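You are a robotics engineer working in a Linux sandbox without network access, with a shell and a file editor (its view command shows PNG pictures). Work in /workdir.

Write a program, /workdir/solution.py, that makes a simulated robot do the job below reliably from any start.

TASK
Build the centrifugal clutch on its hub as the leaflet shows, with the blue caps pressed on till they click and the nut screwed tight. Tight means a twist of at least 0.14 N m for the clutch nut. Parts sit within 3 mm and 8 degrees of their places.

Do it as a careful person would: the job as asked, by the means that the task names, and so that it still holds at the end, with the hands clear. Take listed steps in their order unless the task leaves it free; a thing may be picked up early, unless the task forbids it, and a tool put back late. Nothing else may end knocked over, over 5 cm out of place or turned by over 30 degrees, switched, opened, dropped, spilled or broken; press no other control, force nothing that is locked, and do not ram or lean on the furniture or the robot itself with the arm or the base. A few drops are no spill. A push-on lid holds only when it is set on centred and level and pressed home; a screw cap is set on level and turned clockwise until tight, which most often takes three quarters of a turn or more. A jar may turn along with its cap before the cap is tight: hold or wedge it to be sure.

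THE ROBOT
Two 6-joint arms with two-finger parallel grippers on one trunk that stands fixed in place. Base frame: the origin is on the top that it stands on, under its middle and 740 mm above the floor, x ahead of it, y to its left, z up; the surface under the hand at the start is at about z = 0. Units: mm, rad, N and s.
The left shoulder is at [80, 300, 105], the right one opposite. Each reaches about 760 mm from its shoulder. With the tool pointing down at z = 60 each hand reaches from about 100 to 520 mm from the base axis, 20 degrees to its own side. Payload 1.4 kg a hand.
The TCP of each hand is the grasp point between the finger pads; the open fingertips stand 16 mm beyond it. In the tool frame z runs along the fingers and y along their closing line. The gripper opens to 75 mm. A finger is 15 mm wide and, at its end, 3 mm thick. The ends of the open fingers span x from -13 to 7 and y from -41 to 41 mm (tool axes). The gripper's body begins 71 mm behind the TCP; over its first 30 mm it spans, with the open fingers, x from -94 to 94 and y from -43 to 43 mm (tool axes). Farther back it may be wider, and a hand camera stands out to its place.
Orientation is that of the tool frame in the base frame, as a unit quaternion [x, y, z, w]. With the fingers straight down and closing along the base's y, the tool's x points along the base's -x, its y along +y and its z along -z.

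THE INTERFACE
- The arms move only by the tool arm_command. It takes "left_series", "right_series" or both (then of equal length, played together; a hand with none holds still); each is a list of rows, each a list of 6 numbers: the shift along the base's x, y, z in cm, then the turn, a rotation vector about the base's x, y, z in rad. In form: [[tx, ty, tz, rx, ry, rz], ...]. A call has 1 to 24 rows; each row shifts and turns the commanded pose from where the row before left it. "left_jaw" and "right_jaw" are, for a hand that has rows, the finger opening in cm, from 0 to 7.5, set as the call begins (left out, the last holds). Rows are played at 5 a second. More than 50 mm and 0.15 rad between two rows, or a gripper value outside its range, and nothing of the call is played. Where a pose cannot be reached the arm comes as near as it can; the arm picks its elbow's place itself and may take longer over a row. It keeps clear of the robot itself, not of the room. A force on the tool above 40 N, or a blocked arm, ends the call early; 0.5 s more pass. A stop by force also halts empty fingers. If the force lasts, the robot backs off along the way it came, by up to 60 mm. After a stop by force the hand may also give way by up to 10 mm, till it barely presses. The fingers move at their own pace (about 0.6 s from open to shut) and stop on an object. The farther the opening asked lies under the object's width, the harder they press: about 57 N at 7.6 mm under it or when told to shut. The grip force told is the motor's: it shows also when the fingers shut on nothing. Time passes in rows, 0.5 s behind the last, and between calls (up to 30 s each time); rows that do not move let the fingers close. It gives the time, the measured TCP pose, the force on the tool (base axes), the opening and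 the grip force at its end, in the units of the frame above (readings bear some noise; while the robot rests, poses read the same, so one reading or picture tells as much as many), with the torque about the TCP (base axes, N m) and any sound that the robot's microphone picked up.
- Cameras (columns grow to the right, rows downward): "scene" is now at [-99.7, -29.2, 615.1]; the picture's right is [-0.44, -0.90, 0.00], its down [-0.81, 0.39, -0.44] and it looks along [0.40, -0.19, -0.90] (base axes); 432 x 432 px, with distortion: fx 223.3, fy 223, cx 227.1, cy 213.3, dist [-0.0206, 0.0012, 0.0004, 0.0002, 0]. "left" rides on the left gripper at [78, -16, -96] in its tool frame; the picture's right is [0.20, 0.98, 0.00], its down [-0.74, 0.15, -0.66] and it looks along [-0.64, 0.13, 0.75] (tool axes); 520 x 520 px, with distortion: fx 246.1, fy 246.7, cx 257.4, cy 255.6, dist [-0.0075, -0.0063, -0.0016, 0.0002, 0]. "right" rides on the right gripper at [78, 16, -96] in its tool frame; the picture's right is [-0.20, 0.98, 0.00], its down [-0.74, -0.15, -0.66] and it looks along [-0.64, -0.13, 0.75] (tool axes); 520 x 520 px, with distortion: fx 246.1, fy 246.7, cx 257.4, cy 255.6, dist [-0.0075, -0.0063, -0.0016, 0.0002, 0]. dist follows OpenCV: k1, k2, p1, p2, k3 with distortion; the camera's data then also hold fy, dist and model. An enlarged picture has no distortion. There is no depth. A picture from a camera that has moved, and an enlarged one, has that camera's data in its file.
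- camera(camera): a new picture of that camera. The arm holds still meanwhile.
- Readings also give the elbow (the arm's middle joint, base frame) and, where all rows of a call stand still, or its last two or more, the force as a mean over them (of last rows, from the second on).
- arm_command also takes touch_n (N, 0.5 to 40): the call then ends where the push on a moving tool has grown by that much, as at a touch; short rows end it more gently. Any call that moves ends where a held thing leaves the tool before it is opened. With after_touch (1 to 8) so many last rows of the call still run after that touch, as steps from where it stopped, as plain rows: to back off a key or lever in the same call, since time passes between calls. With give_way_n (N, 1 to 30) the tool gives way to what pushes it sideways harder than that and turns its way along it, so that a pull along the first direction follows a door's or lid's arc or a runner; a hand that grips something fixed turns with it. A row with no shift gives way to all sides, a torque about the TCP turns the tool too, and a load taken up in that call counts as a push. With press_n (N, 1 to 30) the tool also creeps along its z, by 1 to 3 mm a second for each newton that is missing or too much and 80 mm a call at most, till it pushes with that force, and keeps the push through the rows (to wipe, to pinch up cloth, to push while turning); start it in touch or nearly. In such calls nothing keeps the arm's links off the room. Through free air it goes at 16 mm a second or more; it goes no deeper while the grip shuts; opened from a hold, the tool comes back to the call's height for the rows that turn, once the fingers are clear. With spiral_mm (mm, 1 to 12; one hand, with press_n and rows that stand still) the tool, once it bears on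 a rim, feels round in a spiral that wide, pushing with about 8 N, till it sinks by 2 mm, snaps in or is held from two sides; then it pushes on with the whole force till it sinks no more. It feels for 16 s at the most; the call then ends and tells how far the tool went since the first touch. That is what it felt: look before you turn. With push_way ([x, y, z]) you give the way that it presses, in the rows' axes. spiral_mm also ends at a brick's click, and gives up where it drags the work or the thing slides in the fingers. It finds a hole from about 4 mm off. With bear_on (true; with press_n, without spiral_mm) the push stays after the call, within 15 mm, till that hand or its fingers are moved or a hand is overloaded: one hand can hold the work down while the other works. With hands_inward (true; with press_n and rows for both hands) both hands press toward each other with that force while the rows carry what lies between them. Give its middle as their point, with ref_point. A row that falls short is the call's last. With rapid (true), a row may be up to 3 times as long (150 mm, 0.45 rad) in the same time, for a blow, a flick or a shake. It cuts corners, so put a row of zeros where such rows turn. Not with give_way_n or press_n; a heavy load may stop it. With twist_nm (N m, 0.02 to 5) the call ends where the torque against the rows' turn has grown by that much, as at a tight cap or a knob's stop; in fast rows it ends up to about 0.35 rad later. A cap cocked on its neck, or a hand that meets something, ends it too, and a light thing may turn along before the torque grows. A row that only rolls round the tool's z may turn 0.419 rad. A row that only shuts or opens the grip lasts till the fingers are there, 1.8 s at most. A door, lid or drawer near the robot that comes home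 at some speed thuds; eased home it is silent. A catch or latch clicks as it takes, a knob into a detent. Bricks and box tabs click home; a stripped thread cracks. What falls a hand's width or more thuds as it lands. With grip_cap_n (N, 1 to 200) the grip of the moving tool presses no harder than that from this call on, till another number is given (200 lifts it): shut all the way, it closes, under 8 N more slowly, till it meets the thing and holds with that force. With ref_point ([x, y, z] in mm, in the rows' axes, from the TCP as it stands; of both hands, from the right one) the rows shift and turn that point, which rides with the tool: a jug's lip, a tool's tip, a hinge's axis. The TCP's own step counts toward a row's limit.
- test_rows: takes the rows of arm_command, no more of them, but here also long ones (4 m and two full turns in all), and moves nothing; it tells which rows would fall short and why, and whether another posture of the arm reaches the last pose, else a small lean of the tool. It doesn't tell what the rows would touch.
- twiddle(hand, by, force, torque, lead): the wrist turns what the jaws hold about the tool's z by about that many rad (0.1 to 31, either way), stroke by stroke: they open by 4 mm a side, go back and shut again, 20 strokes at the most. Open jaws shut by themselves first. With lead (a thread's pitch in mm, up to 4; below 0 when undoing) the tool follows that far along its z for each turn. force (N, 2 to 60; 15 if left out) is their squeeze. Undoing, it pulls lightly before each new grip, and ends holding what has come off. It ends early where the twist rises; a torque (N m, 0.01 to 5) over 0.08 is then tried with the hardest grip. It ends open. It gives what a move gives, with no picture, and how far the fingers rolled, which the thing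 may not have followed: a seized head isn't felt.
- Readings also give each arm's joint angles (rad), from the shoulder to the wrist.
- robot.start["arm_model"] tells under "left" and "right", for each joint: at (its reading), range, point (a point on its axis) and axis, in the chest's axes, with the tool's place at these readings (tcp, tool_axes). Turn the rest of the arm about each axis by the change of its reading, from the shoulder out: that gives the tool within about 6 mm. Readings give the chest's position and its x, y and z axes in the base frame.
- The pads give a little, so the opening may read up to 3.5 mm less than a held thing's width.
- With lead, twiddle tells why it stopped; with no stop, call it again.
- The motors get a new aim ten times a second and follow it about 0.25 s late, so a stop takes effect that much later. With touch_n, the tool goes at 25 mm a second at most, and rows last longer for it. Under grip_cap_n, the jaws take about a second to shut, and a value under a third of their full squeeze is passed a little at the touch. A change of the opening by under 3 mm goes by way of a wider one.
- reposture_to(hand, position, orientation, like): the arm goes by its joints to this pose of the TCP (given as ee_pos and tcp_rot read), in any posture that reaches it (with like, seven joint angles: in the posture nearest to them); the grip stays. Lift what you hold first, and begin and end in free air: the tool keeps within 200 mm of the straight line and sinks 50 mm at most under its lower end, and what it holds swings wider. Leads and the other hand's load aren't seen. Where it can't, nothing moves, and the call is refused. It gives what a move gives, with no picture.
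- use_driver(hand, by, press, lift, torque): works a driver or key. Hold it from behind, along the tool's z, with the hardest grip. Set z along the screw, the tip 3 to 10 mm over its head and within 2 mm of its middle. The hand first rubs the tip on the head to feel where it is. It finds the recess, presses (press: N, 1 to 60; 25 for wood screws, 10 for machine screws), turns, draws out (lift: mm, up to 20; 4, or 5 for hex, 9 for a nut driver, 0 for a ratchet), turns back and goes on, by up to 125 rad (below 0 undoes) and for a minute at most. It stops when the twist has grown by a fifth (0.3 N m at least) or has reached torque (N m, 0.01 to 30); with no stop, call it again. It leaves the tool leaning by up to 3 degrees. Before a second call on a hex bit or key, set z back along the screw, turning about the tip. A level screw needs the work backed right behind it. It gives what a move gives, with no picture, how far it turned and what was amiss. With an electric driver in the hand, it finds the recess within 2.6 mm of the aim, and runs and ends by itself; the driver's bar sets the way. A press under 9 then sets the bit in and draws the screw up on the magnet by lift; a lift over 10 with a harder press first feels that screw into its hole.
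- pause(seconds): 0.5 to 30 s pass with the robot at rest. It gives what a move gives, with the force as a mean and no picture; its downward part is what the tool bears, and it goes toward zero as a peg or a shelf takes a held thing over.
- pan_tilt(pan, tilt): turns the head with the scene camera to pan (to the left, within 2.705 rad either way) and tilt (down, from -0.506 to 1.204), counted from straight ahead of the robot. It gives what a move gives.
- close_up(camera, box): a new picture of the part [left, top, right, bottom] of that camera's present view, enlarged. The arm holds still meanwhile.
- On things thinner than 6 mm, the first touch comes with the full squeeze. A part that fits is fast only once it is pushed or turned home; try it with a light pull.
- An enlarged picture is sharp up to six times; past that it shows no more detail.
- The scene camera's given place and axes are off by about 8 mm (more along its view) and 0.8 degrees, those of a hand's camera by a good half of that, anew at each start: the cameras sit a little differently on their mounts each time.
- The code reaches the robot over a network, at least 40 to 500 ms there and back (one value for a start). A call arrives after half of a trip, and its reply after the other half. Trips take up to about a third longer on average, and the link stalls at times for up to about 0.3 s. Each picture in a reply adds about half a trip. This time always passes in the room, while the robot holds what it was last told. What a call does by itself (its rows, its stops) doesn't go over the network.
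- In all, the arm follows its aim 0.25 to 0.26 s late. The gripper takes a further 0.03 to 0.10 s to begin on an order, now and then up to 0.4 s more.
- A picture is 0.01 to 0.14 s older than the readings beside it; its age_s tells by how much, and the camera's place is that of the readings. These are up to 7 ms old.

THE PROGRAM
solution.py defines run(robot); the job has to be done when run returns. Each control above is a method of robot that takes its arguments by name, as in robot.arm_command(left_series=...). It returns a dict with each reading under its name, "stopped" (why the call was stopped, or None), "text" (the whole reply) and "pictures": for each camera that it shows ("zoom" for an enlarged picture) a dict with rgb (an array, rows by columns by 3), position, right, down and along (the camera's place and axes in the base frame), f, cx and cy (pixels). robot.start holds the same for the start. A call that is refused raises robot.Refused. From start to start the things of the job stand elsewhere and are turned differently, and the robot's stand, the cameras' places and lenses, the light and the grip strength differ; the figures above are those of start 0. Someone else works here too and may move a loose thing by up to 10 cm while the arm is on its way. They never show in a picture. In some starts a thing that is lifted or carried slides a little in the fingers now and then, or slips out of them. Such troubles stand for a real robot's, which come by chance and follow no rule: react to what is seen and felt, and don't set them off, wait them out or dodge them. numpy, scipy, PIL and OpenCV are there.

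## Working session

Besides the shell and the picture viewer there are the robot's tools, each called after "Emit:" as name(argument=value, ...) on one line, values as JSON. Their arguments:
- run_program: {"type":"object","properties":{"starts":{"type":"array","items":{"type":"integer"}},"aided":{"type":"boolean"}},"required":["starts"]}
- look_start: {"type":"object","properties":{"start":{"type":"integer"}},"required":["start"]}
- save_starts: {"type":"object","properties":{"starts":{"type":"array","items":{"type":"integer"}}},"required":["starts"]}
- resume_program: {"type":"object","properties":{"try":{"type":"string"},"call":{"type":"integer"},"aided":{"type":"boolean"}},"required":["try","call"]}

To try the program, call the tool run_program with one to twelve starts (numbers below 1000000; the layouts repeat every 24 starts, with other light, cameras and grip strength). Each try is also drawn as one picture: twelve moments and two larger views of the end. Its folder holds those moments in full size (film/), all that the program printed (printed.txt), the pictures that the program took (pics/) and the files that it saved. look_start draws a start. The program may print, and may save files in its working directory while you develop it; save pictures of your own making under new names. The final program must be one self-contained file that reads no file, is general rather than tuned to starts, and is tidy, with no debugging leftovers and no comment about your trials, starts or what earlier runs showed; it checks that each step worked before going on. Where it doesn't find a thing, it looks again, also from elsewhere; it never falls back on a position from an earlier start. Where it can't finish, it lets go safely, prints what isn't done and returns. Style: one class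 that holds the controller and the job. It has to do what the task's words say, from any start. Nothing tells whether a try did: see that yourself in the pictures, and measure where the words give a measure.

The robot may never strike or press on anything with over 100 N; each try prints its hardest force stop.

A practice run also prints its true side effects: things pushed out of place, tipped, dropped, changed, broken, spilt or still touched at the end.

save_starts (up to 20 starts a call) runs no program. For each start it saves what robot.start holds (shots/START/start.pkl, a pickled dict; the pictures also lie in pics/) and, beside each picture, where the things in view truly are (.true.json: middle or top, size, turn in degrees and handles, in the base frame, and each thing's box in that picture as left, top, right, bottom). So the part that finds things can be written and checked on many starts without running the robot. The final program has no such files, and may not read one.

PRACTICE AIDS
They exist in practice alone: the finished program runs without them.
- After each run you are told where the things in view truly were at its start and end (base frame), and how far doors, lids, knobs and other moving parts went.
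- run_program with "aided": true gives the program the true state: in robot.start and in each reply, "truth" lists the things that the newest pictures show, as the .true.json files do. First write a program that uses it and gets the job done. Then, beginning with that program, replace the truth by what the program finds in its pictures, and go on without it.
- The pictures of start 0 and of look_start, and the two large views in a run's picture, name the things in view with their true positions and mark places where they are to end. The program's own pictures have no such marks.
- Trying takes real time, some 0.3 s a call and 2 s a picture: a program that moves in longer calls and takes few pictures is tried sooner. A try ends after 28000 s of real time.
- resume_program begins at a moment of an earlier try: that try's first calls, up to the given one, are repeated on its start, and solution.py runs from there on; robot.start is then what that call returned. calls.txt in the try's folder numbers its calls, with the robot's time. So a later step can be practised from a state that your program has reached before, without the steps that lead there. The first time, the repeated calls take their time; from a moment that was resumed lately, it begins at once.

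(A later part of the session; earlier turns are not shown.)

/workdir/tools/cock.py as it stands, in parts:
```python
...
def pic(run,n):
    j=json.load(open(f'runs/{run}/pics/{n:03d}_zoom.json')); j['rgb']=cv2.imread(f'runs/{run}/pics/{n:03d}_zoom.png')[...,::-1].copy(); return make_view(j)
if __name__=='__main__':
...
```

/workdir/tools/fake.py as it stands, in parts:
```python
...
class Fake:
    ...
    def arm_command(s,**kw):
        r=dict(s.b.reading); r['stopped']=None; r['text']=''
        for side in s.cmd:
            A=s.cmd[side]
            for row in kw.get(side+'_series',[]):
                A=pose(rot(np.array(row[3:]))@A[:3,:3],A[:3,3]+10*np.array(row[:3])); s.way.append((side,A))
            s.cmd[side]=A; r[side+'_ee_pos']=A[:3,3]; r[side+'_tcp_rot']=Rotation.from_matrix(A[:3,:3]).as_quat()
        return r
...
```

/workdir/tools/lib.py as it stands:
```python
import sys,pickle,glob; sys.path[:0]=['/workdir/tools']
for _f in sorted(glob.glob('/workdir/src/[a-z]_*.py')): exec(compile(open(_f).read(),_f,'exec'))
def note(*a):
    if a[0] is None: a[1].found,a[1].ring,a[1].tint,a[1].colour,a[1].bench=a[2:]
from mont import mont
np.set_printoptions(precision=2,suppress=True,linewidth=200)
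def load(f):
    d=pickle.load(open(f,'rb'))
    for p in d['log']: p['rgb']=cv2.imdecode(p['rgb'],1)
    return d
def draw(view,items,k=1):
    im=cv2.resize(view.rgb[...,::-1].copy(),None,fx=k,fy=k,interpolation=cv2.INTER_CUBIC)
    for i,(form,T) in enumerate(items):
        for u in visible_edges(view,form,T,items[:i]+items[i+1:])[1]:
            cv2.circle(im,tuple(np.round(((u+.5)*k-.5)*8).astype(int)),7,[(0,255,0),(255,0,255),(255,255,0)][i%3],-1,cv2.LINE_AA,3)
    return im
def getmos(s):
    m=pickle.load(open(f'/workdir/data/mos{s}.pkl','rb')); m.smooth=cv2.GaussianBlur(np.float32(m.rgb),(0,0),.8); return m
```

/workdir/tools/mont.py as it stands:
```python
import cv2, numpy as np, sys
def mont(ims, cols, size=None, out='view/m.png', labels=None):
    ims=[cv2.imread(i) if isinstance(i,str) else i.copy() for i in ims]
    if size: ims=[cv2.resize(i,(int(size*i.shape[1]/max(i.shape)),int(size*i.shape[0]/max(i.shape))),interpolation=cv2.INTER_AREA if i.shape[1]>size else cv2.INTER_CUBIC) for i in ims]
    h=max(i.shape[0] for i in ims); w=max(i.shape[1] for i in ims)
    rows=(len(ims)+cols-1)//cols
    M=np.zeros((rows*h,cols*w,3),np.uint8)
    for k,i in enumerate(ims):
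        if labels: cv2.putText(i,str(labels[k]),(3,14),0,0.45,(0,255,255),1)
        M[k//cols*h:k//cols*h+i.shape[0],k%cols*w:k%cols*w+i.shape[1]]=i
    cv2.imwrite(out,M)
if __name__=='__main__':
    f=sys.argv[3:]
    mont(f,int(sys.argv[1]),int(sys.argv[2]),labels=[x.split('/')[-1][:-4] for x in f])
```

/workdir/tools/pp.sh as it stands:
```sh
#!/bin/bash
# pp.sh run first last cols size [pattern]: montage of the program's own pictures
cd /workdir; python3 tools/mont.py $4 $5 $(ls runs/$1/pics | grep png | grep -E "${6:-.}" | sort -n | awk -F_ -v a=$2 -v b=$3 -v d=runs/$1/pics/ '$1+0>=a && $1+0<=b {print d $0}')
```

Emit:
run_program(starts=[336,337,338,339,340,341,342,343,344,345,346,347])

```text
start 336: the program ran to its end; ended at 954 s after 680 calls; force stops 0; side effects: none; picture: runs/069_start336/film.png
truly, at the start (base frame, mm): clutch shoe middle [165.0, -340.0, 8.0], turned -107.0 degrees; clutch shoe middle [434.0, -150.0, 8.0], turned 77.0 degrees; clutch shoe middle [249.0, -364.0, 8.0], turned -4.0 degrees; side plate middle [129.0, -520.0, 6.0], turned 174.0 degrees; needle bearing middle [311.0, -258.0, 24.0], turned 56.0 degrees; sprocket drum middle [451.0, -295.0, 24.0], turned 9.0 degrees; thrust washer middle [313.0, 38.0, 16.0], turned -103.0 degrees; blue retaining cap middle [106.0, 170.0, 5.0], turned 134.0 degrees; clutch nut middle [264.0, -263.0, 8.0], turned 19.0 degrees; hand cleaner tin middle [665.0, 270.0, 50.0], turned -100.0 degrees; clutch leaflet middle [629.0, -130.0, 133.0], turned -90.0 degrees; rusty recoil spring middle [570.0, 520.0, 7.0], turned -90.0 degrees; scrap tray middle [170.0, 515.0, 14.0], turned -90.0 degrees; gasket set carton middle [675.0, -630.0, 55.0], turned -94.0 degrees
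truly, at the end (base frame, mm): needle bearing middle [310.0, -130.0, 65.0], turned 158.0 degrees; sprocket drum middle [310.0, -130.0, 65.0], turned 14.0 degrees; thrust washer middle [310.0, -130.0, 91.0], turned 132.0 degrees; clutch nut middle [310.0, -130.0, 100.0], turned 45.0 degrees
The clutch is built.

start 337: the program ran to its end; ended at 777 s after 605 calls; force stops 0; side effects: none; picture: runs/069_start337/film.png
truly, at the start (base frame, mm): bronze pivot bush middle [129.0, 84.0, 8.0], turned 95.0 degrees; rubber damper middle [490.0, 273.0, 7.0], turned -43.0 degrees; clutch shoe middle [446.0, 13.0, 8.0], turned -15.0 degrees; rubber damper middle [346.0, 141.0, 15.0], turned -12.0 degrees; clutch shoe middle [462.0, -85.0, 8.0], turned 162.0 degrees; bronze pivot bush middle [89.0, 133.0, 8.0], turned 68.0 degrees; rubber damper middle [437.0, 255.0, 7.0], turned -130.0 degrees; clutch shoe middle [129.0, 13.0, 8.0], turned -135.0 degrees; side plate middle [234.0, -325.0, 6.0], turned -159.0 degrees; needle bearing middle [292.0, -126.0, 24.0], turned 54.0 degrees; sprocket drum middle [411.0, -319.0, 24.0], turned -8.0 degrees; thrust washer middle [354.0, 241.0, 11.0], turned -88.0 degrees; blue retaining cap middle [438.0, 174.0, 5.0], turned 81.0 degrees; blue retaining cap middle [496.0, 235.0, 5.0], turned -71.0 degrees; clutch nut middle [273.0, -52.0, 8.0], turned 117.0 degrees; thick head washer middle [345.0, -543.0, 19.0], turned -90.0 degrees
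truly, at the end (base frame, mm): rubber damper middle [301.0, 107.0, 46.0], turned -150.0 degrees; rubber damper middle [346.0, 59.0, 46.0], turned -37.0 degrees; rubber damper middle [283.0, 44.0, 46.0], turned -167.0 degrees; sprocket drum middle [309.0, 69.0, 65.0], turned 74.0 degrees; thrust washer middle [310.0, 70.0, 91.0], turned -164.0 degrees; blue retaining cap middle [319.0, 34.0, 63.0], turned 24.0 degrees; blue retaining cap middle [337.0, 96.0, 63.0], turned 52.0 degrees; clutch nut middle [310.0, 70.0, 100.0], turned -162.0 degrees
The clutch is built.

start 338: the program ran to its end; ended at 1165 s after 720 calls; force stops 0; side effects: none; picture: runs/069_start338/film.png
truly, at the start (base frame, mm): bronze pivot bush middle [422.0, 202.0, 8.0], turned -131.0 degrees; clutch shoe middle [81.0, -75.0, 8.0], turned -159.0 degrees; clutch shoe middle [395.0, -185.0, 8.0], turned -13.0 degrees; clutch shoe middle [382.0, -96.0, 8.0], turned 113.0 degrees; side plate middle [174.0, -496.0, 6.0], turned -164.0 degrees; needle bearing middle [428.0, -3.0, 24.0], turned -49.0 degrees; sprocket drum middle [359.0, -447.0, 24.0], turned -98.0 degrees; thrust washer middle [228.0, 92.0, 16.0], turned -87.0 degrees; blue retaining cap middle [345.0, 96.0, 5.0], turned -16.0 degrees; blue retaining cap middle [415.0, 163.0, 5.0], turned 127.0 degrees; clutch nut middle [278.0, 133.0, 17.0], turned -48.0 degrees; clutch leaflet middle [562.0, -137.0, 133.0], turned -91.0 degrees; hand cleaner tin middle [615.0, 320.0, 50.0], turned -100.0 degrees; rusty recoil spring middle [520.0, 570.0, 7.0], turned -90.0 degrees; gasket set carton middle [625.0, -580.0, 55.0], turned -94.0 degrees; scrap tray middle [120.0, 565.0, 14.0], turned -90.0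 degrees
truly, at the end (base frame, mm): rubber damper middle [296.0, -90.0, 46.0], turned 108.0 degrees; bronze pivot bush middle [269.0, -117.0, 47.0], turned 21.0 degrees; rubber damper middle [251.0, -43.0, 46.0], turned -105.0 degrees; clutch shoe middle [263.0, -48.0, 47.0], turned 28.0 degrees; needle bearing middle [260.0, -80.0, 65.0], turned -104.0 degrees; sprocket drum middle [259.0, -80.0, 65.0], turned 14.0 degrees; thrust washer middle [260.0, -80.0, 91.0], turned -66.0 degrees; blue retaining cap middle [287.0, -54.0, 63.0], turned -99.0 degrees; blue retaining cap middle [269.0, -116.0, 64.0], turned -178.0 degrees; blue retaining cap middle [224.0, -70.0, 63.0], turned -29.0 degrees; clutch nut middle [260.0, -80.0, 100.0], turned -65.0 degrees
The clutch is built.

start 339: the program ran to its end; ended at 803 s after 652 calls; force stops 0; side effects: none; picture: runs/069_start339/film.png
truly, at the start (base frame, mm): bronze pivot bush middle [469.0, 302.0, 8.0], turned -119.0 degrees; clutch shoe middle [161.0, 61.0, 8.0], turned -128.0 degrees; bronze pivot bush middle [377.0, 289.0, 8.0], turned 11.0 degrees; clutch shoe middle [439.0, 219.0, 8.0], turned -52.0 degrees; bronze pivot bush middle [359.0, 116.0, 16.0], turned 139.0 degrees; clutch shoe middle [400.0, 19.0, 8.0], turned 89.0 degrees; side plate middle [146.0, -103.0, 6.0], turned -102.0 degrees; needle bearing middle [319.0, 576.0, 24.0], turned -157.0 degrees; sprocket drum middle [458.0, -172.0, 24.0], turned 43.0 degrees; thrust washer middle [333.0, 348.0, 11.0], turned -112.0 degrees; blue retaining cap middle [430.0, 354.0, 5.0], turned -75.0 degrees; blue retaining cap middle [309.0, 402.0, 14.0], turned -84.0 degrees; clutch nut middle [486.0, 437.0,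 8.0], turned -46.0 degrees; thick head washer middle [345.0, -443.0, 19.0], turned -90.0 degrees; cylinder head middle [445.0, -455.0, 12.0], turned -90.0 degrees; thick head washer middle [345.0, -491.0, 19.0], turned -90.0 degrees
truly, at the end (base frame, mm): bronze pivot bush middle [319.0, 133.0, 47.0], turned 145.0 degrees; rubber damper middle [301.0, 207.0, 46.0], turned 99.0 degrees; bronze pivot bush middle [337.0, 196.0, 47.0], turned -105.0 degrees; clutch shoe middle [313.0, 201.0, 47.0], turned 29.0 degrees; bronze pivot bush middle [274.0, 180.0, 47.0], turned 74.0 degrees; rubber damper middle [346.0, 159.0, 46.0], turned -94.0 degrees; needle bearing middle [310.0, 170.0, 65.0], turned 57.0 degrees; sprocket drum middle [310.0, 170.0, 65.0], turned 105.0 degrees; thrust washer middle [311.0, 170.0, 91.0], turned 160.0 degrees; clutch nut middle [310.0, 170.0, 100.0], turned -23.0 degrees
Trying again: the shoe is not where it was seen.
The clutch is built.

start 340: the program ran to its end; ended at 968 s after 719 calls; force stops 0; side effects: none; picture: runs/069_start340/film.png
truly, at the start (base frame, mm): bronze pivot bush middle [244.0, -540.0, 8.0], turned 84.0 degrees; rubber damper middle [533.0, -561.0, 16.0], turned 14.0 degrees; clutch shoe middle [412.0, -479.0, 8.0], turned -98.0 degrees; rubber damper middle [330.0, -599.0, 7.0], turned -86.0 degrees; clutch shoe middle [527.0, -364.0, 8.0], turned 177.0 degrees; bronze pivot bush middle [453.0, -560.0, 17.0], turned 60.0 degrees; rubber damper middle [257.0, -418.0, 15.0], turned 164.0 degrees; clutch shoe middle [311.0, -233.0, 8.0], turned -28.0 degrees; side plate middle [341.0, -41.0, 6.0], turned -81.0 degrees; needle bearing middle [631.0, -353.0, 24.0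], turned -59.0 degrees; sprocket drum middle [-46.0, -181.0, 24.0], turned -67.0 degrees; thrust washer middle [500.0, -506.0, 11.0], turned 107.0 degrees; blue retaining cap middle [261.0, -498.0, 5.0], turned 52.0 degrees; blue retaining cap middle [143.0, -465.0, 5.0], turned 27.0 degrees; blue retaining cap middle [177.0, -399.0, 5.0], turned -47.0 degrees; clutch nut middle [725.0, -522.0, 8.0], turned 8.0 degrees
truly, at the end (base frame, mm): needle bearing middle [326.0, -410.0, 65.0], turned -100.0 degrees; sprocket drum middle [326.0, -410.0, 65.0], turned 119.0 degrees; thrust washer middle [326.0, -411.0, 91.0], turned -131.0 degrees; clutch nut middle [325.0, -410.0, 100.0], turned 40.0 degrees
Trying again: the right arm was stopped: stopped in row 9 (right hand): the held thing left the tool; the commanded pose is now the measured one.
The clutch is built.

start 341: the program ran to its end; ended at 836 s after 642 calls; force stops 1, the hardest at 58 N; side effects: none; picture: runs/069_start341/film.png
truly, at the start (base frame, mm): rubber damper middle [420.0, 238.0, 7.0], turned 68.0 degrees; clutch shoe middle [442.0, 20.0, 8.0], turned 41.0 degrees; bronze pivot bush middle [358.0, 280.0, 17.0], turned 82.0 degrees; clutch shoe middle [143.0, 3.0, 8.0], turned -4.0 degrees; clutch shoe middle [125.0, -128.0, 8.0], turned 173.0 degrees; side plate middle [228.0, -375.0, 6.0], turned 85.0 degrees; needle bearing middle [224.0, 62.0, 24.0], turned 63.0 degrees; sprocket drum middle [370.0, -339.0, 24.0], turned 118.0 degrees; thrust washer middle [306.0, 181.0, 15.0], turned -68.0 degrees; blue retaining cap middle [360.0, 353.0, 5.0], turned 176.0 degrees; clutch nut middle [422.0, 125.0, 8.0], turned -105.0 degrees; hand cleaner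 tin middle [665.0, 370.0, 50.0], turned -100.0 degrees; clutch leaflet middle [608.0, -27.0, 133.0], turned -93.0 degrees; gasket set carton middle [675.0, -530.0, 55.0], turned -94.0 degrees; cylinder head middle [445.0, -655.0, 12.0], turned -90.0 degrees; rusty recoil spring middle [570.0, 620.0, 7.0], turned -90.0 degrees
truly, at the end (base frame, mm): sprocket drum middle [309.0, -31.0, 65.0], turned -136.0 degrees; thrust washer middle [310.0, -30.0, 91.0], turned -115.0 degrees; clutch nut middle [310.0, -30.0, 100.0], turned -76.0 degrees
Trying again: the shoe is not where it was seen.
Trying again: the left arm was stopped: stopped in row 1 (left hand): the force on the tool passed its limit at 58 N (the readings are from after the stop); the commanded pose is now the measured one.
The clutch is built.

start 342: the program ran to its end; ended at 810 s after 618 calls; force stops 0; side effects: none; picture: runs/069_start342/film.png
truly, at the start (base frame, mm): bronze pivot bush middle [324.0, 267.0, 8.0], turned 84.0 degrees; clutch shoe middle [166.0, -59.0, 8.0], turned -35.0 degrees; bronze pivot bush middle [438.0, 107.0, 8.0], turned 79.0 degrees; rubber damper middle [418.0, -76.0, 7.0], turned -89.0 degrees; clutch shoe middle [159.0, -163.0, 8.0], turned 2.0 degrees; bronze pivot bush middle [296.0, -255.0, 8.0], turned -61.0 degrees; clutch shoe middle [468.0, -191.0, 8.0], turned -38.0 degrees; side plate middle [213.0, -448.0, 6.0], turned -131.0 degrees; needle bearing middle [469.0, -11.0, 24.0], turned 22.0 degrees; sprocket drum middle [390.0, -397.0, 24.0], turned -130.0 degrees; thrust washer middle [275.0, 34.0, 16.0], turned -95.0 degrees; blue retaining cap middle [469.0, 163.0, 5.0], turned -75.0 degrees; clutch nut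 middle [330.0, 110.0, 17.0], turned -32.0 degrees; hand cleaner tin middle [665.0, 270.0, 50.0], turned -100.0 degrees; clutch leaflet middle [629.0, -130.0, 133.0], turned -90.0 degrees; rusty recoil spring middle [570.0, 520.0, 7.0], turned -90.0 degrees
truly, at the end (base frame, mm): bronze pivot bush middle [274.0, -120.0, 47.0], turned -76.0 degrees; bronze pivot bush middle [337.0, -104.0, 47.0], turned 56.0 degrees; sprocket drum middle [309.0, -131.0, 65.0], turned -106.0 degrees; thrust washer middle [310.0, -130.0, 91.0], turned -101.0 degrees; blue retaining cap middle [319.0, -166.0, 63.0], turned -110.0 degrees; clutch nut middle [310.0, -130.0, 100.0], turned 38.0 degrees
The clutch is built.

start 343: the program ran to its end; ended at 1117 s after 774 calls; force stops 0; side effects: none; picture: runs/069_start343/film.png
truly, at the start (base frame, mm): rubber damper middle [343.0, 192.0, 16.0], turned -172.0 degrees; clutch shoe middle [167.0, -109.0, 8.0], turned -148.0 degrees; bronze pivot bush middle [308.0, 7.0, 6.0], turned -178.0 degrees; clutch shoe middle [446.0, -37.0, 8.0], turned 164.0 degrees; clutch shoe middle [405.0, -194.0, 8.0], turned 31.0 degrees; side plate middle [186.0, -397.0, 6.0], turned 7.0 degrees; needle bearing middle [448.0, 123.0, 24.0], turned 12.0 degrees; sprocket drum middle [532.0, -397.0, 24.0], turned 85.0 degrees; thrust washer middle [342.0, 108.0, 11.0], turned -76.0 degrees; blue retaining cap middle [471.0, -183.0, 5.0], turned 116.0 degrees; blue retaining cap middle [171.0, 114.0, 5.0], turned -102.0 degrees; clutch nut middle [63.0, 165.0, 8.0], turned -70.0 degrees; hand cleaner tin middle [665.0, 320.0, 50.0], turned -100.0 degrees; clutch leaflet middle [616.0, -67.0, 133.0], turned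 -88.0 degrees; rusty recoil spring middle [570.0, 570.0, 7.0], turned -90.0 degrees; gasket set carton middle [675.0, -580.0, 55.0], turned -94.0 degrees
truly, at the end (base frame, mm): sprocket drum middle [310.0, -81.0, 65.0], turned 104.0 degrees; thrust washer middle [310.0, -80.0, 91.0], turned 78.0 degrees; clutch nut middle [310.0, -80.0, 100.0], turned 43.0 degrees
Trying again: the bush is not where it was seen.
Trying again: the right arm was stopped: stopped in row 8 (right hand): the held thing left the tool; the commanded pose is now the measured one.
The clutch is built.

start 344: the program ran to its end; ended at 898 s after 671 calls; force stops 0; side effects: none; picture: runs/069_start344/film.png
truly, at the start (base frame, mm): bronze pivot bush middle [190.0, 77.0, 8.0], turned -156.0 degrees; clutch shoe middle [116.0, -147.0, 8.0], turned 97.0 degrees; bronze pivot bush middle [168.0, -80.0, 8.0], turned 141.0 degrees; rubber damper middle [470.0, 89.0, 7.0], turned 102.0 degrees; clutch shoe middle [290.0, -242.0, 8.0], turned 131.0 degrees; clutch shoe middle [347.0, -415.0, 8.0], turned 50.0 degrees; side plate middle [201.0, -364.0, 6.0], turned 2.0 degrees; needle bearing middle [140.0, 122.0, 24.0], turned -28.0 degrees; sprocket drum middle [427.0, -201.0, 24.0], turned -107.0 degrees; thrust washer middle [249.0, 86.0, 11.0], turned -86.0 degrees; blue retaining cap middle [223.0, 177.0, 14.0], turned -155.0 degrees; blue retaining cap middle [107.0, 175.0, 5.0], turned -118.0 degrees; clutch nut middle [328.0, 321.0, 8.0], turned 18.0 degrees; hand cleaner tin middle [665.0, 320.0, 50.0], turned -100.0 degrees; clutch leaflet middle [615.0, -68.0, 133.0], turned -92.0 degrees; rusty recoil spring middle [570.0, 570.0, 7.0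], turned -90.0 degrees
truly, at the end (base frame, mm): rubber damper middle [301.0, -43.0, 46.0], turned 74.0 degrees; sprocket drum middle [310.0, -81.0, 65.0], turned -136.0 degrees; thrust washer middle [310.0, -80.0, 91.0], turned 47.0 degrees; clutch nut middle [310.0, -80.0, 100.0], turned 45.0 degrees
The clutch is built.

start 345: the program ran to its end; ended at 997 s after 704 calls; force stops 0; side effects: none; picture: runs/069_start345/film.png
truly, at the start (base frame, mm): rubber damper middle [411.0, 148.0, 7.0], turned 27.0 degrees; clutch shoe middle [444.0, -29.0, 8.0], turned 7.0 degrees; bronze pivot bush middle [468.0, 144.0, 8.0], turned -96.0 degrees; clutch shoe middle [260.0, -73.0, 8.0], turned -53.0 degrees; clutch shoe middle [352.0, -77.0, 8.0], turned 19.0 degrees; side plate middle [157.0, -189.0, 6.0], turned 77.0 degrees; needle bearing middle [225.0, 134.0, 24.0], turned -80.0 degrees; sprocket drum middle [393.0, -267.0, 24.0], turned 21.0 degrees; thrust washer middle [316.0, 277.0, 11.0], turned -68.0 degrees; blue retaining cap middle [510.0, 323.0, 5.0], turned -167.0 degrees; blue retaining cap middle [412.0, 83.0, 5.0], turned -101.0 degrees; clutch nut middle [192.0, 281.0, 8.0], turned 176.0 degrees; cylinder head middle [445.0, -555.0, 12.0], turned -90.0 degrees; clutch leaflet middle [602.0, 60.0, 133.0], turned -91.0 degrees; gasket set carton middle [675.0, -430.0, 55.0], turned -94.0 degrees; copper head gasket middle [258.0, -560.0, 18.0], turned -90.0 degrees
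truly, at the end (base frame, mm): clutch shoe middle [337.0, 51.0, 47.0], turned -90.0 degrees; clutch shoe middle [313.0, 102.0, 47.0], turned 28.0 degrees; clutch shoe middle [281.0, 56.0, 47.0], turned 151.0 degrees; side plate middle [310.0, 70.0, 61.0], turned 150.0 degrees; needle bearing middle [310.0, 70.0, 65.0], turned -84.0 degrees; sprocket drum middle [310.0, 70.0, 65.0], turned 104.0 degrees; thrust washer middle [310.0, 70.0, 91.0], turned 175.0 degrees; blue retaining cap middle [337.0, 96.0, 63.0], turned 175.0 degrees; blue retaining cap middle [274.0, 80.0, 64.0], turned -54.0 degrees; blue retaining cap middle [319.0, 34.0, 63.0], turned 159.0 degrees; clutch nut middle [310.0, 70.0, 100.0], turned -161.0 degrees
The clutch is built.

start 346: the program ran to its end; ended at 907 s after 638 calls; force stops 0; side effects: none; picture: runs/069_start346/film.png
truly, at the start (base frame, mm): clutch shoe middle [154.0, -160.0, 8.0], turned -44.0 degrees; bronze pivot bush middle [75.0, 149.0, 8.0], turned -144.0 degrees; clutch shoe middle [459.0, -140.0, 8.0], turned -123.0 degrees; clutch shoe middle [422.0, -346.0, 8.0], turned 49.0 degrees; side plate middle [295.0, -337.0, 6.0], turned 13.0 degrees; needle bearing middle [52.0, -85.0, 24.0], turned -8.0 degrees; sprocket drum middle [356.0, -524.0, 24.0], turned 59.0 degrees; thrust washer middle [291.0, 57.0, 11.0], turned -73.0 degrees; blue retaining cap middle [489.0, -51.0, 5.0], turned 128.0 degrees; blue retaining cap middle [265.0, 133.0, 14.0], turned 86.0 degrees; clutch nut middle [342.0, 62.0, 17.0], turned 69.0 degrees; hand cleaner tin middle [665.0, 270.0, 50.0], turned -100.0 degrees; clutch leaflet middle [629.0, -130.0, 133.0], turned -90.0 degrees; rusty recoil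 spring middle [570.0, 520.0, 7.0], turned -90.0 degrees; scrap tray middle [170.0, 515.0, 14.0], turned -90.0 degrees; gasket set carton middle [675.0, -630.0, 55.0], turned -94.0 degrees
truly, at the end (base frame, mm): sprocket drum middle [310.0, -130.0, 65.0], turned -166.0 degrees; thrust washer middle [311.0, -130.0, 91.0], turned -130.0 degrees; blue retaining cap middle [319.0, -166.0, 63.0], turned -174.0 degrees; clutch nut middle [310.0, -130.0, 100.0], turned 165.0 degrees
The clutch is built.

start 347: the program ran to its end; ended at 930 s after 685 calls; force stops 0; side effects: none; picture: runs/069_start347/film.png
truly, at the start (base frame, mm): bronze pivot bush middle [396.0, 385.0, 6.0], turned -98.0 degrees; rubber damper middle [397.0, 187.0, 7.0], turned 135.0 degrees; clutch shoe middle [447.0, 71.0, 8.0], turned -82.0 degrees; rubber damper middle [445.0, 245.0, 7.0], turned 147.0 degrees; clutch shoe middle [160.0, 66.0, 8.0], turned -8.0 degrees; bronze pivot bush middle [453.0, 372.0, 8.0], turned -74.0 degrees; clutch shoe middle [413.0, -66.0, 8.0], turned -112.0 degrees; side plate middle [290.0, -149.0, 6.0], turned -43.0 degrees; needle bearing middle [442.0, 191.0, 24.0], turned -114.0 degrees; sprocket drum middle [502.0, -233.0, 24.0], turned -100.0 degrees; thrust washer middle [251.0, 243.0, 11.0], turned -95.0 degrees; blue retaining cap middle [308.0, 309.0, 14.0], turned 77.0 degrees; blue retaining cap middle [398.0, 154.0, 5.0], turned -149.0 degrees; clutch nut middle [239.0, 173.0, 8.0], turned 175.0 degrees; clutch leaflet middle [593.0, 138.0, 133.0], turned -91.0 degrees; thick head washer middle [345.0, -543.0, 19.0], turned -90.0 degrees
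truly, at the end (base frame, mm): bronze pivot bush middle [273.0, 80.0, 47.0], turned 124.0 degrees; rubber damper middle [301.0, 107.0, 46.0], turned 33.0 degrees; needle bearing middle [310.0, 70.0, 65.0], turned 36.0 degrees; sprocket drum middle [310.0, 69.0, 65.0], turned -16.0 degrees; thrust washer middle [310.0, 70.0, 91.0], turned 137.0 degrees; blue retaining cap middle [319.0, 34.0, 64.0], turned 72.0 degrees; clutch nut middle [310.0, 70.0, 100.0], turned -160.0 degrees
The clutch is built.
```

```bash
cd /workdir && cat tools/ends.py; python3 tools/ends.py 069; grep -n -v -E " (arm_command|close_up)$" runs/069_start341/calls.txt | head -30; ls runs/069_start341/pics | grep png | sort -n | tr '\n' ' ' | sed 's/_zoom.png//g' | cut -c1-1400
```

```text
import sys,glob
from PIL import Image,ImageDraw
ds=sorted(glob.glob('runs/%s_*'%sys.argv[1]))
W,H=480,330
m=Image.new('RGB',(W*3,H*4))
for i,d in enumerate(ds):
    im=Image.open(sorted(glob.glob(d+'/film/*.png'))[-1]).convert('RGB')
    s=im.size[0]/432
    im=im.crop((int(56*s),int(80*s),int(396*s),int(314*s))).resize((W,H),Image.LANCZOS)
    ImageDraw.Draw(im).text((4,4),d[5:],fill='yellow')
    m.paste(im,(i%3*W,i//3*H))
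m.save('view/ends.png')
5:5 9.2 s pan_tilt
6:6 9.2 s camera
7:7 10.3 s pan_tilt
8:8 10.4 s camera
13:13 15.5 s camera
84:84 101.4 s test_rows
88:88 106.0 s test_rows
95:95 110.8 s test_rows
196:196 227.7 s camera
490:490 571.1 s camera
000_left.png 000_right.png 000_scene.png 001 002 007_scene.png 009_scene.png 010 011 012 013 014_scene.png 015 016 017 018 019 020 021 022 023 024 025 026 027 028 029 032 034 037 042 045 047 048 059 060 063 065 073 076 078 079 093 094 098 101 107 110 112 113 125 126 129 131 139 141 143 144 146 147 156 157 161 163 165 170 172 174 175 183 184 187 189 195 198 200 201 212 213 217 221_scene.png 222 223 224 225 226 227 228 229 230 231 232 233 234 235 236 239 240 242 247 249 250 252 253 264 265 267 268 270 274 277 278 280 281 293 294 297 298 300 307 309 310 312 313 316 317 334 335 337 339 343 346 347 349 350 360 361 369 370 372 373 375 381 383 386 387 394 395 397 406 407 409 414 416 418 419 426 427 430 437 438 440 446 448 450 451 460 461 463 475 477 482 484 486 487 501 502 504 506 510 512 513 515 516 526 527 530_left.png 531 532 533 534 535 536 538 540 544 546 548 549 551 552 560 561 562 564 566 570 579 581 586 588 590 591 603 604 608 610 616 623 629 635 642 648 654 661 667 673 681 
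```

View /workdir/view/ends.png

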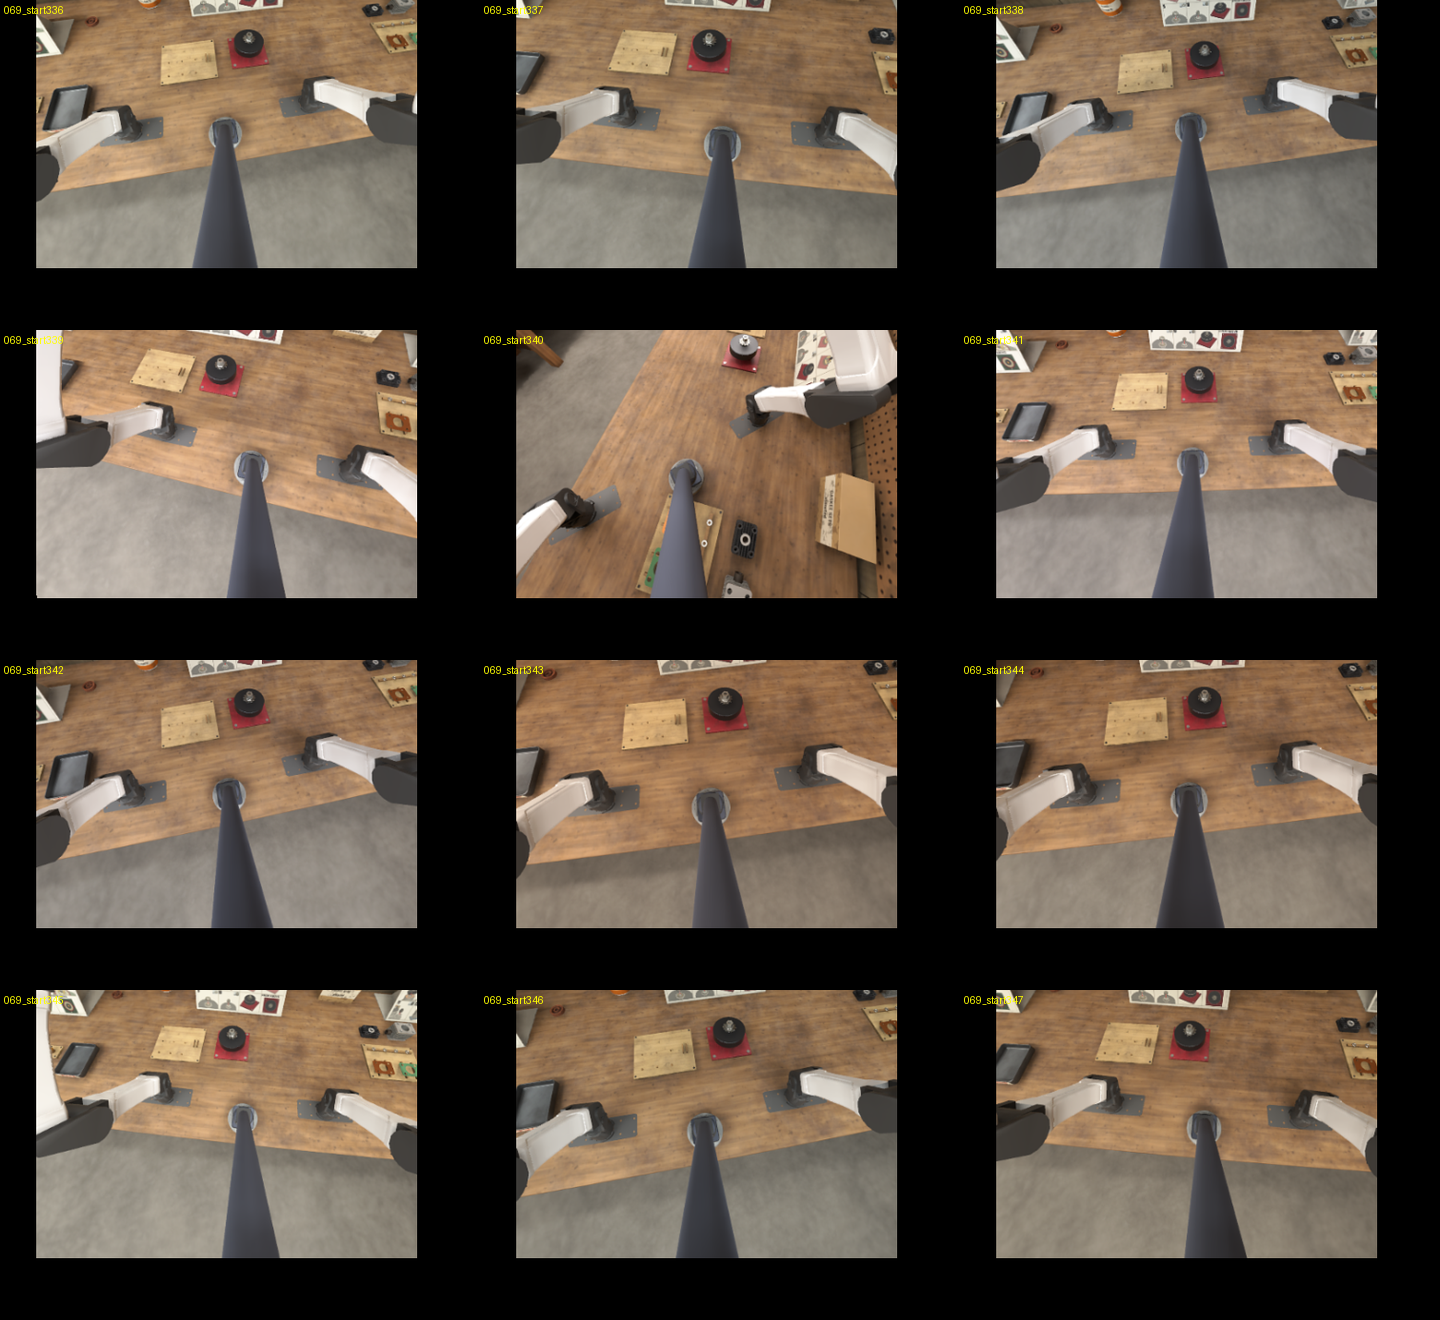

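```bash
cd /workdir && tools/pp.sh 069_start341 309 372 6 250; awk '$1>=275 && $1<=345 {printf "%s %s %s; ", $1,$2,substr($4,1,1)}' runs/069_start341/calls.txt; grep -n -i -B2 -A6 "58\|stopped" runs/062_start317/trace.txt | grep -i -B8 -A4 stopped | cut -c1-200 | head -30
```

```text
275 316.8 a; 276 317.7 a; 277 319.1 a; 278 319.1 c; 279 324.3 a; 280 324.3 c; 281 324.5 c; 282 326.3 a; 283 326.3 c; 284 326.5 c; 285 328.2 a; 286 328.3 c; 287 328.4 c; 288 329.4 a; 289 330.1 a; 290 330.9 a; 291 331.7 a; 292 332.4 a; 293 333.2 a; 294 334.4 a; 295 335.3 a; 296 336.1 a; 297 336.9 a; 298 337.7 a; 299 339.3 a; 300 344.8 a; 301 345.5 a; 302 349.5 a; 303 349.6 c; 304 349.8 c; 305 355.0 a; 306 355.0 c; 307 357.4 a; 308 357.4 c; 309 358.8 a; 310 360.2 a; 311 361.5 a; 312 361.6 c; 313 366.1 a; 314 366.2 c; 315 366.4 c; 316 368.2 a; 317 368.3 c; 318 368.4 c; 319 369.4 a; 320 370.1 a; 321 370.9 a; 322 371.6 a; 323 373.0 a; 324 376.1 a; 325 379.3 a; 326 380.7 a; 327 382.3 a; 328 382.3 c; 329 382.5 c; 330 383.4 a; 331 384.8 a; 332 385.9 a; 333 386.7 a; 334 387.9 a; 335 389.4 a; 336 389.5 c; 337 389.7 c; 338 394.6 a; 339 394.6 c; 340 394.8 c; 341 396.1 a; 342 396.1 c; 343 397.4 a; 344 398.2 a; 345 398.9 a; 178-262 sight 1.0 0.85 0.63 [0.2 -0.2 -0.1 0.1 0.0 0.1]
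179-263 sight 2.5 0.90 0.85 [1.5 0.0 0.1 -0.4 0.2 0.8]
180-263 INSPECT shoe [0.6 1.2 -0.1] 0.48
181-263 CK t=333 clock 360.80
182-263 PLAN shoe 3.73 3.73
--
195-285 lowered 51.10 46.50 [0.3 -0.6 -1.6] 28.50
196-286 lowered 47.60 43.29 [1.4 -2.0 -0.4] 28.50
197:288 TEXT arm_command stopped in row 2 (left hand): the force on the tool passed its limit at 53 N (the readings are from after the stop); the commanded pose is now the measured one
198-288 lag [-0.8 4.6 -1.3 -1.6 -0.7 -0.4]
199:288 TROUBLE the left arm was stopped: stopped in row 2 (left hand): the force on the tool passed its limit at 53 N (the readings are from after the stop); the commanded pose is now the measured on
200-290 lag [0.9 -0.3 1.1 -0.3 -0.0 0.1]
201-292 lag [-1.7 -1.0 -1.1 -0.1 0.6 0.8]
202-293 lag [1.0 0.0 -2.2 0.4 -0.6 0.3]
203-294 sight 1.6 0.83 0.59 [0.5 -0.1 0.1 -0.1 -0.1 0.1]
--
342-460 sight 1.5 0.90 0.09 [2.0 0.3 0.2 0.0 0.0 -0.1]
343-462 load 0.75 0.94 [0.0 -0.1 0.0 -0.0 -0.0 -0.0]
344-463 sight 0.9 0.85 0.11 [0.6 -0.4 0.1 0.2 0.2 -0.1]
345-469 settled [0.0 -0.7 0.3 -0.1 -0.7 -0.1]
346-470 lowered 85.40 74.52 [0.2 0.7 -2.7] 42.50
--
399-539 lowered 101.40 103.41 [1.6 2.9 2.8] 18.10
400-540 lowered 101.40 102.80 [-0.3 1.5 1.6] 18.10
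401:541 TEXT arm_command stopped in row 13 (right hand): the torque grew by the amount asked; the commanded pose is now the measured one
402-541 lag [-1.6 -1.1 -4.1 -6.2 -0.5 -59.4]
403-545 load 0.89 0.60 [0.1 0.2 0.5 1.0 0.1 -0.2]
404-546 sight 1.3 0.97 0.15 [-0.5 0.4 -0.9 0.5 -0.0 -0.0]
405-552 settled [0.1 -0.8 -2.2 -1.6 0.4 -0.4]
--
```

View /workdir/view/m.png

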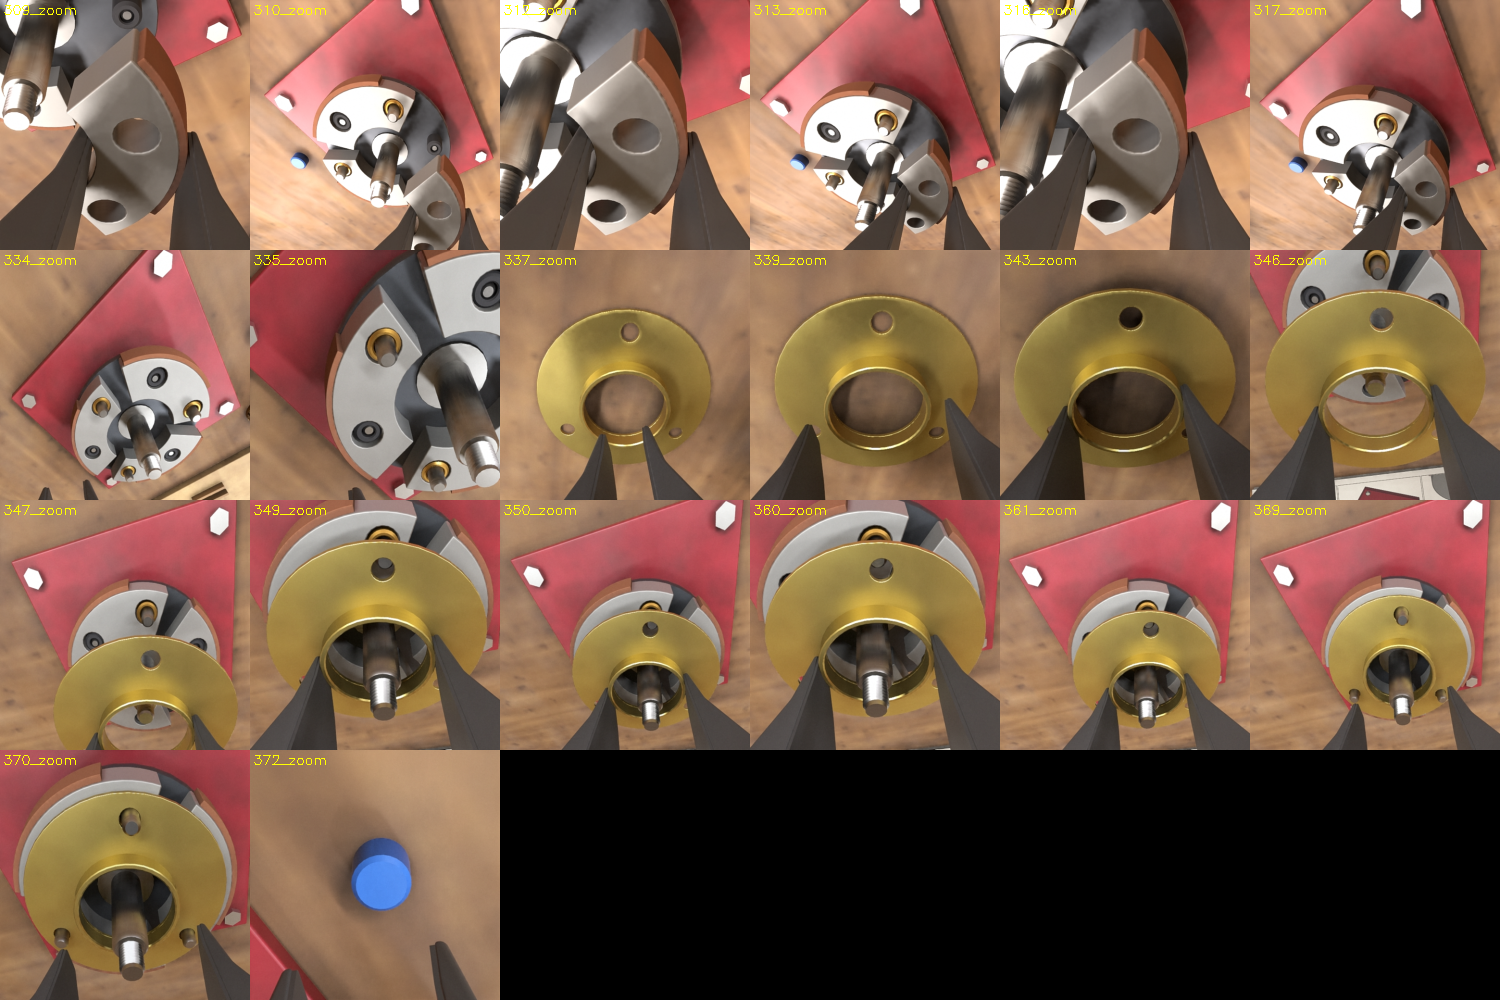

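```bash
cd /workdir && cat tools/lg.py; python3 tools/lg.py 062_start317 284 291; cat tools/rel2.py
```

```text
"""lg.py run first last : readings of the logged calls"""
import sys,pickle,glob; sys.path.insert(0,'/workdir/tools')
from lib import *
np.set_printoptions(precision=2,suppress=True,linewidth=200)
def calls(run):
    f=open(sorted(glob.glob('/workdir/runs/'+run+'*'))[-1]+'/log.pkl','rb')
    while True:
        try: yield pickle.load(f)
        except EOFError: return
if __name__=='__main__':
  for c,kw,r in calls(sys.argv[1]):
    if int(sys.argv[2])<=c<=int(sys.argv[3]):
        s='left' if 'left_series' in kw else 'right'; rows=np.array(kw[s+'_series'])
        print(c,s[0],len(rows),(rows.sum(0)[:3]*10).round(1),kw.get(s+'_jaw',''),'->',r[s+'_ee_pos'],np.delete(r[s+'_joint angles'],2),r[s+'_ft_force'],r[s+'_torque'],r[s+'_opening'])
284 l 1 [0.2 0.3 1.1]  -> [343.1, -51.1, 83.0] [ 0.95  0.74  0.96  1.39  1.46 -1.32] [-0.6, 0.0, -0.8] [0.04, -0.01, 0.01] 28.5
285 l 3 [ 0.   0.  -8.5]  -> [342.3, -51.1, 72.5] [ 0.95  0.74  1.01  1.35  1.46 -1.32] [0.3, -0.6, -1.6] [0.03, -0.02, 0.0] 28.5
286 l 2 [ 0.   0.  -4.5]  -> [343.4, -51.9, 69.3] [ 0.95  0.74  1.02  1.33  1.46 -1.32] [1.4, -2.0, -0.4] [0.09, -0.01, -0.01] 28.5
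287 l 1 [-1.3 -0.7  2.7]  -> [343.1, -52.9, 70.1] [ 0.95  0.72  1.04  1.31  1.46 -1.33] [-1.0, 1.9, -3.1] [-0.06, 0.01, 0.02] 28.5
288 l 2 [0. 0. 0.] 3.25 -> [346.5, -55.3, 70.8] [ 0.94  0.73  1.03  1.3   1.46 -1.32] [7.6, -9.5, 1.9] [0.89, 1.17, 0.13] 36.6
289 l 1 [ 0. -0. -0.]  -> [346.3, -55.4, 70.5] [ 0.94  0.73  1.03  1.3   1.46 -1.31] [5.5, -6.4, 3.1] [1.18, 1.2, 0.15] 36.6
290 l 5 [-0.6 -0.1 29.7]  -> [346.2, -54.6, 99.3] [ 0.94  0.74  0.9   1.42  1.46 -1.32] [1.3, 1.3, -0.4] [-0.02, 0.02, -0.02] 37.0
291 l 24 [ -6.8 354.1 424.6]  -> [337.9, 298.5, 525.3] [ 0.02 -0.59  1.52  0.43  1.59 -0.02] [0.8, -3.2, 3.1] [0.03, 0.05, 0.08] 37.0
import sys,glob,os; sys.path.insert(0,'/workdir/tools')
from lg import *
out=[]
for d in sorted(glob.glob('/workdir/runs/0[456]*')):
    if not os.path.exists(d+'/log.pkl') or os.path.basename(d)<'048': continue
    run=os.path.basename(d); L=list(calls(run)); T=[l.split() for l in open(d+'/trace.txt') if l[0].isdigit()]
    ins={int(t[0]):float(t[5].strip(']')) for t in T if t[1:3]==['INSPECT','shoe']}
    low=[(int(t[0]),float(t[2]),float(t[3])) for t in T if t[1]=='lowered']
    for i,(c,kw,r) in enumerate(L):
        s='left' if 'left_series' in kw else 'right'
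        if kw.get('grip_cap_n')==200 and any(0<k-c<8 for k in ins):
            p=L[i-1][2]; R=Rotation.from_quat(r[s+'_tcp_rot']).as_matrix()
            ls=[l for l in low if 0<c-l[0]<9 and l[1] in(51.1,47.6)]
            if not ls or ls[0][1]!=51.1: continue
            out.append(([l for l in ls if l[1]==51.1][-1][2],ls[-1][2],len(ls),abs((np.array(r[s+'_ee_pos'])-p[s+'_ee_pos'])@R[:,1]),[v for k,v in ins.items() if 0<k-c<8][0],L[i-2][2][s+'_ft_force'][2]))
A=np.array(out); print(len(A)); print('first last n shift inspectz Fz')
for q in (0,5,25,50,75,95,100): print(q,np.percentile(A,q,axis=0))
for lo in range(39,53):
    m=(A[:,1]>=lo)&(A[:,1]<lo+1)
    if m.any(): print(lo,m.sum(),'shift',A[m,3].mean().round(2),A[m,3].max().round(2),'insp',A[m,4].mean().round(2),A[m,4].max(),'Fz',A[m,5].mean().round(1))
```

```bash
cd /workdir; cat > solution.py <<'EOF'
def run(robot):
    def p(r): print(r['clock'],r['left_ee_pos'],r['left_opening'],r['left_grip_force'],r['left_ft_force'],r['left_torque'],r['stopped'])
    p(robot.start)
    p(robot.arm_command(left_series=[[0]*6]*2,left_jaw=3.33,grip_cap_n=200))
    p(robot.arm_command(left_series=[[0]*6]*2))
EOF
```

```text
(no output)
```

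Emit:
resume_program(try="069_start341", call=296)

```text
start 341: the program ran to its end; ended at 338 s after 2 calls; force stops 1, the hardest at 58 N; side effects: cl shoe0 is still touched; picture: runs/070_start341/film.png
truly, at the start (base frame, mm): rubber damper middle [420.0, 238.0, 7.0], turned 68.0 degrees; clutch shoe middle [442.0, 20.0, 8.0], turned 41.0 degrees; bronze pivot bush middle [358.0, 280.0, 17.0], turned 82.0 degrees; clutch shoe middle [143.0, 3.0, 8.0], turned -4.0 degrees; clutch shoe middle [125.0, -128.0, 8.0], turned 173.0 degrees; side plate middle [228.0, -375.0, 6.0], turned 85.0 degrees; needle bearing middle [224.0, 62.0, 24.0], turned 63.0 degrees; sprocket drum middle [370.0, -339.0, 24.0], turned 118.0 degrees; thrust washer middle [306.0, 181.0, 15.0], turned -68.0 degrees; blue retaining cap middle [360.0, 353.0, 5.0], turned 176.0 degrees; clutch nut middle [422.0, 125.0, 8.0], turned -105.0 degrees; hand cleaner tin middle [665.0, 370.0, 50.0], turned -100.0 degrees; clutch leaflet middle [608.0, -27.0, 133.0], turned -93.0 degrees; gasket set carton middle [675.0, -530.0, 55.0], turned -94.0 degrees; cylinder head middle [445.0, -655.0, 12.0], turned -90.0 degrees; rusty recoil spring middle [570.0, 620.0, 7.0], turned -90.0 degrees
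truly, at the end (base frame, mm): rubber damper middle [301.0, 7.0, 46.0], turned 30.0 degrees; clutch shoe middle [337.0, -49.0, 50.0], turned -90.0 degrees; bronze pivot bush middle [337.0, -3.0, 47.0], turned 30.0 degrees; clutch shoe middle [313.0, 2.0, 47.0], turned 30.0 degrees; clutch shoe middle [280.0, -43.0, 47.0], turned 150.0 degrees; side plate middle [228.0, -375.0, 6.0], turned 85.0 degrees; needle bearing middle [224.0, 62.0, 24.0], turned 63.0 degrees; sprocket drum middle [370.0, -339.0, 24.0], turned 118.0 degrees; thrust washer middle [306.0, 181.0, 15.0], turned -68.0 degrees; blue retaining cap middle [360.0, 353.0, 5.0], turned 176.0 degrees; clutch nut middle [422.0, 125.0, 8.0], turned -105.0 degrees; clutch leaflet middle [608.0, -27.0, 133.0], turned -93.0 degrees
336.1 [343.5, -52.7, 66.3] 28.9 53.2 [12.7, -12.1, 3.0] [1.16, 1.35, 0.3] None
336.9 [346.1, -54.3, 65.4] 34.8 0.0 [1.1, -0.1, 0.9] [1.16, 1.46, 0.07] stopped in row 1 (left hand): the force on the tool passed its limit at 58 N (the readings are from after the stop); the commanded pose is now the measured one
337.9 [346.5, -54.0, 65.7] 34.9 0.1 [3.6, -3.3, 0.7] [1.19, 1.22, 0.15] None
```

```bash
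cd /workdir && python3 tools/rel2.py
```

```text
186
first last n shift inspectz Fz
0 [41.85 40.19  2.    0.   -0.7  -1.7 ]
5 [43.8  41.34  2.    0.26 -0.5  -1.3 ]
25 [45.7  42.76  2.    0.84 -0.3  -0.5 ]
50 [46.7  43.48  2.    1.23 -0.2   0.1 ]
75 [47.66 44.33  2.    1.6   0.    1.2 ]
95 [49.55 45.98  3.    2.24  0.2   3.62]
100 [51.58 49.25  4.    5.03  0.5   6.6 ]
40 5 shift 1.3 1.66 insp -0.3 0.0 Fz -0.8
41 15 shift 1.02 2.23 insp -0.22 0.0 Fz -0.2
42 37 shift 1.28 2.7 insp -0.16 0.3 Fz 0.2
43 66 shift 1.24 4.18 insp -0.16 0.3 Fz 0.3
44 38 shift 1.3 2.6 insp -0.18 0.4 Fz 0.5
45 15 shift 1.08 1.8 insp -0.17 0.1 Fz 1.0
46 5 shift 2.11 5.03 insp -0.14 -0.0 Fz 2.5
47 2 shift 1.79 2.01 insp -0.1 0.0 Fz 3.7
48 2 shift 1.27 1.82 insp 0.15 0.5 Fz 5.2
49 1 shift 1.55 1.55 insp -0.4 -0.4 Fz 5.7
```

```bash
cd /workdir && cat > solution.py <<'EOF'
def run(robot):
    def p(r): print(r['clock'],r['left_ee_pos'],r['left_opening'],r['left_grip_force'],r['left_ft_force'],r['left_torque'],r['stopped'])
    p(robot.arm_command(left_series=[[0]*6]*2,left_jaw=3.33,grip_cap_n=12))
    p(robot.arm_command(left_series=[[0]*6]*2))
    p(robot.arm_command(left_series=[[0,0,1.5,0,0,0]]*4))
    for cap in (12,200):
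        p(robot.arm_command(left_series=[[0]*6],left_jaw=7.5,grip_cap_n=cap))
        p(robot.arm_command(left_series=[[0]*6],left_jaw=1.0))
EOF
```

```text
(no output)
```

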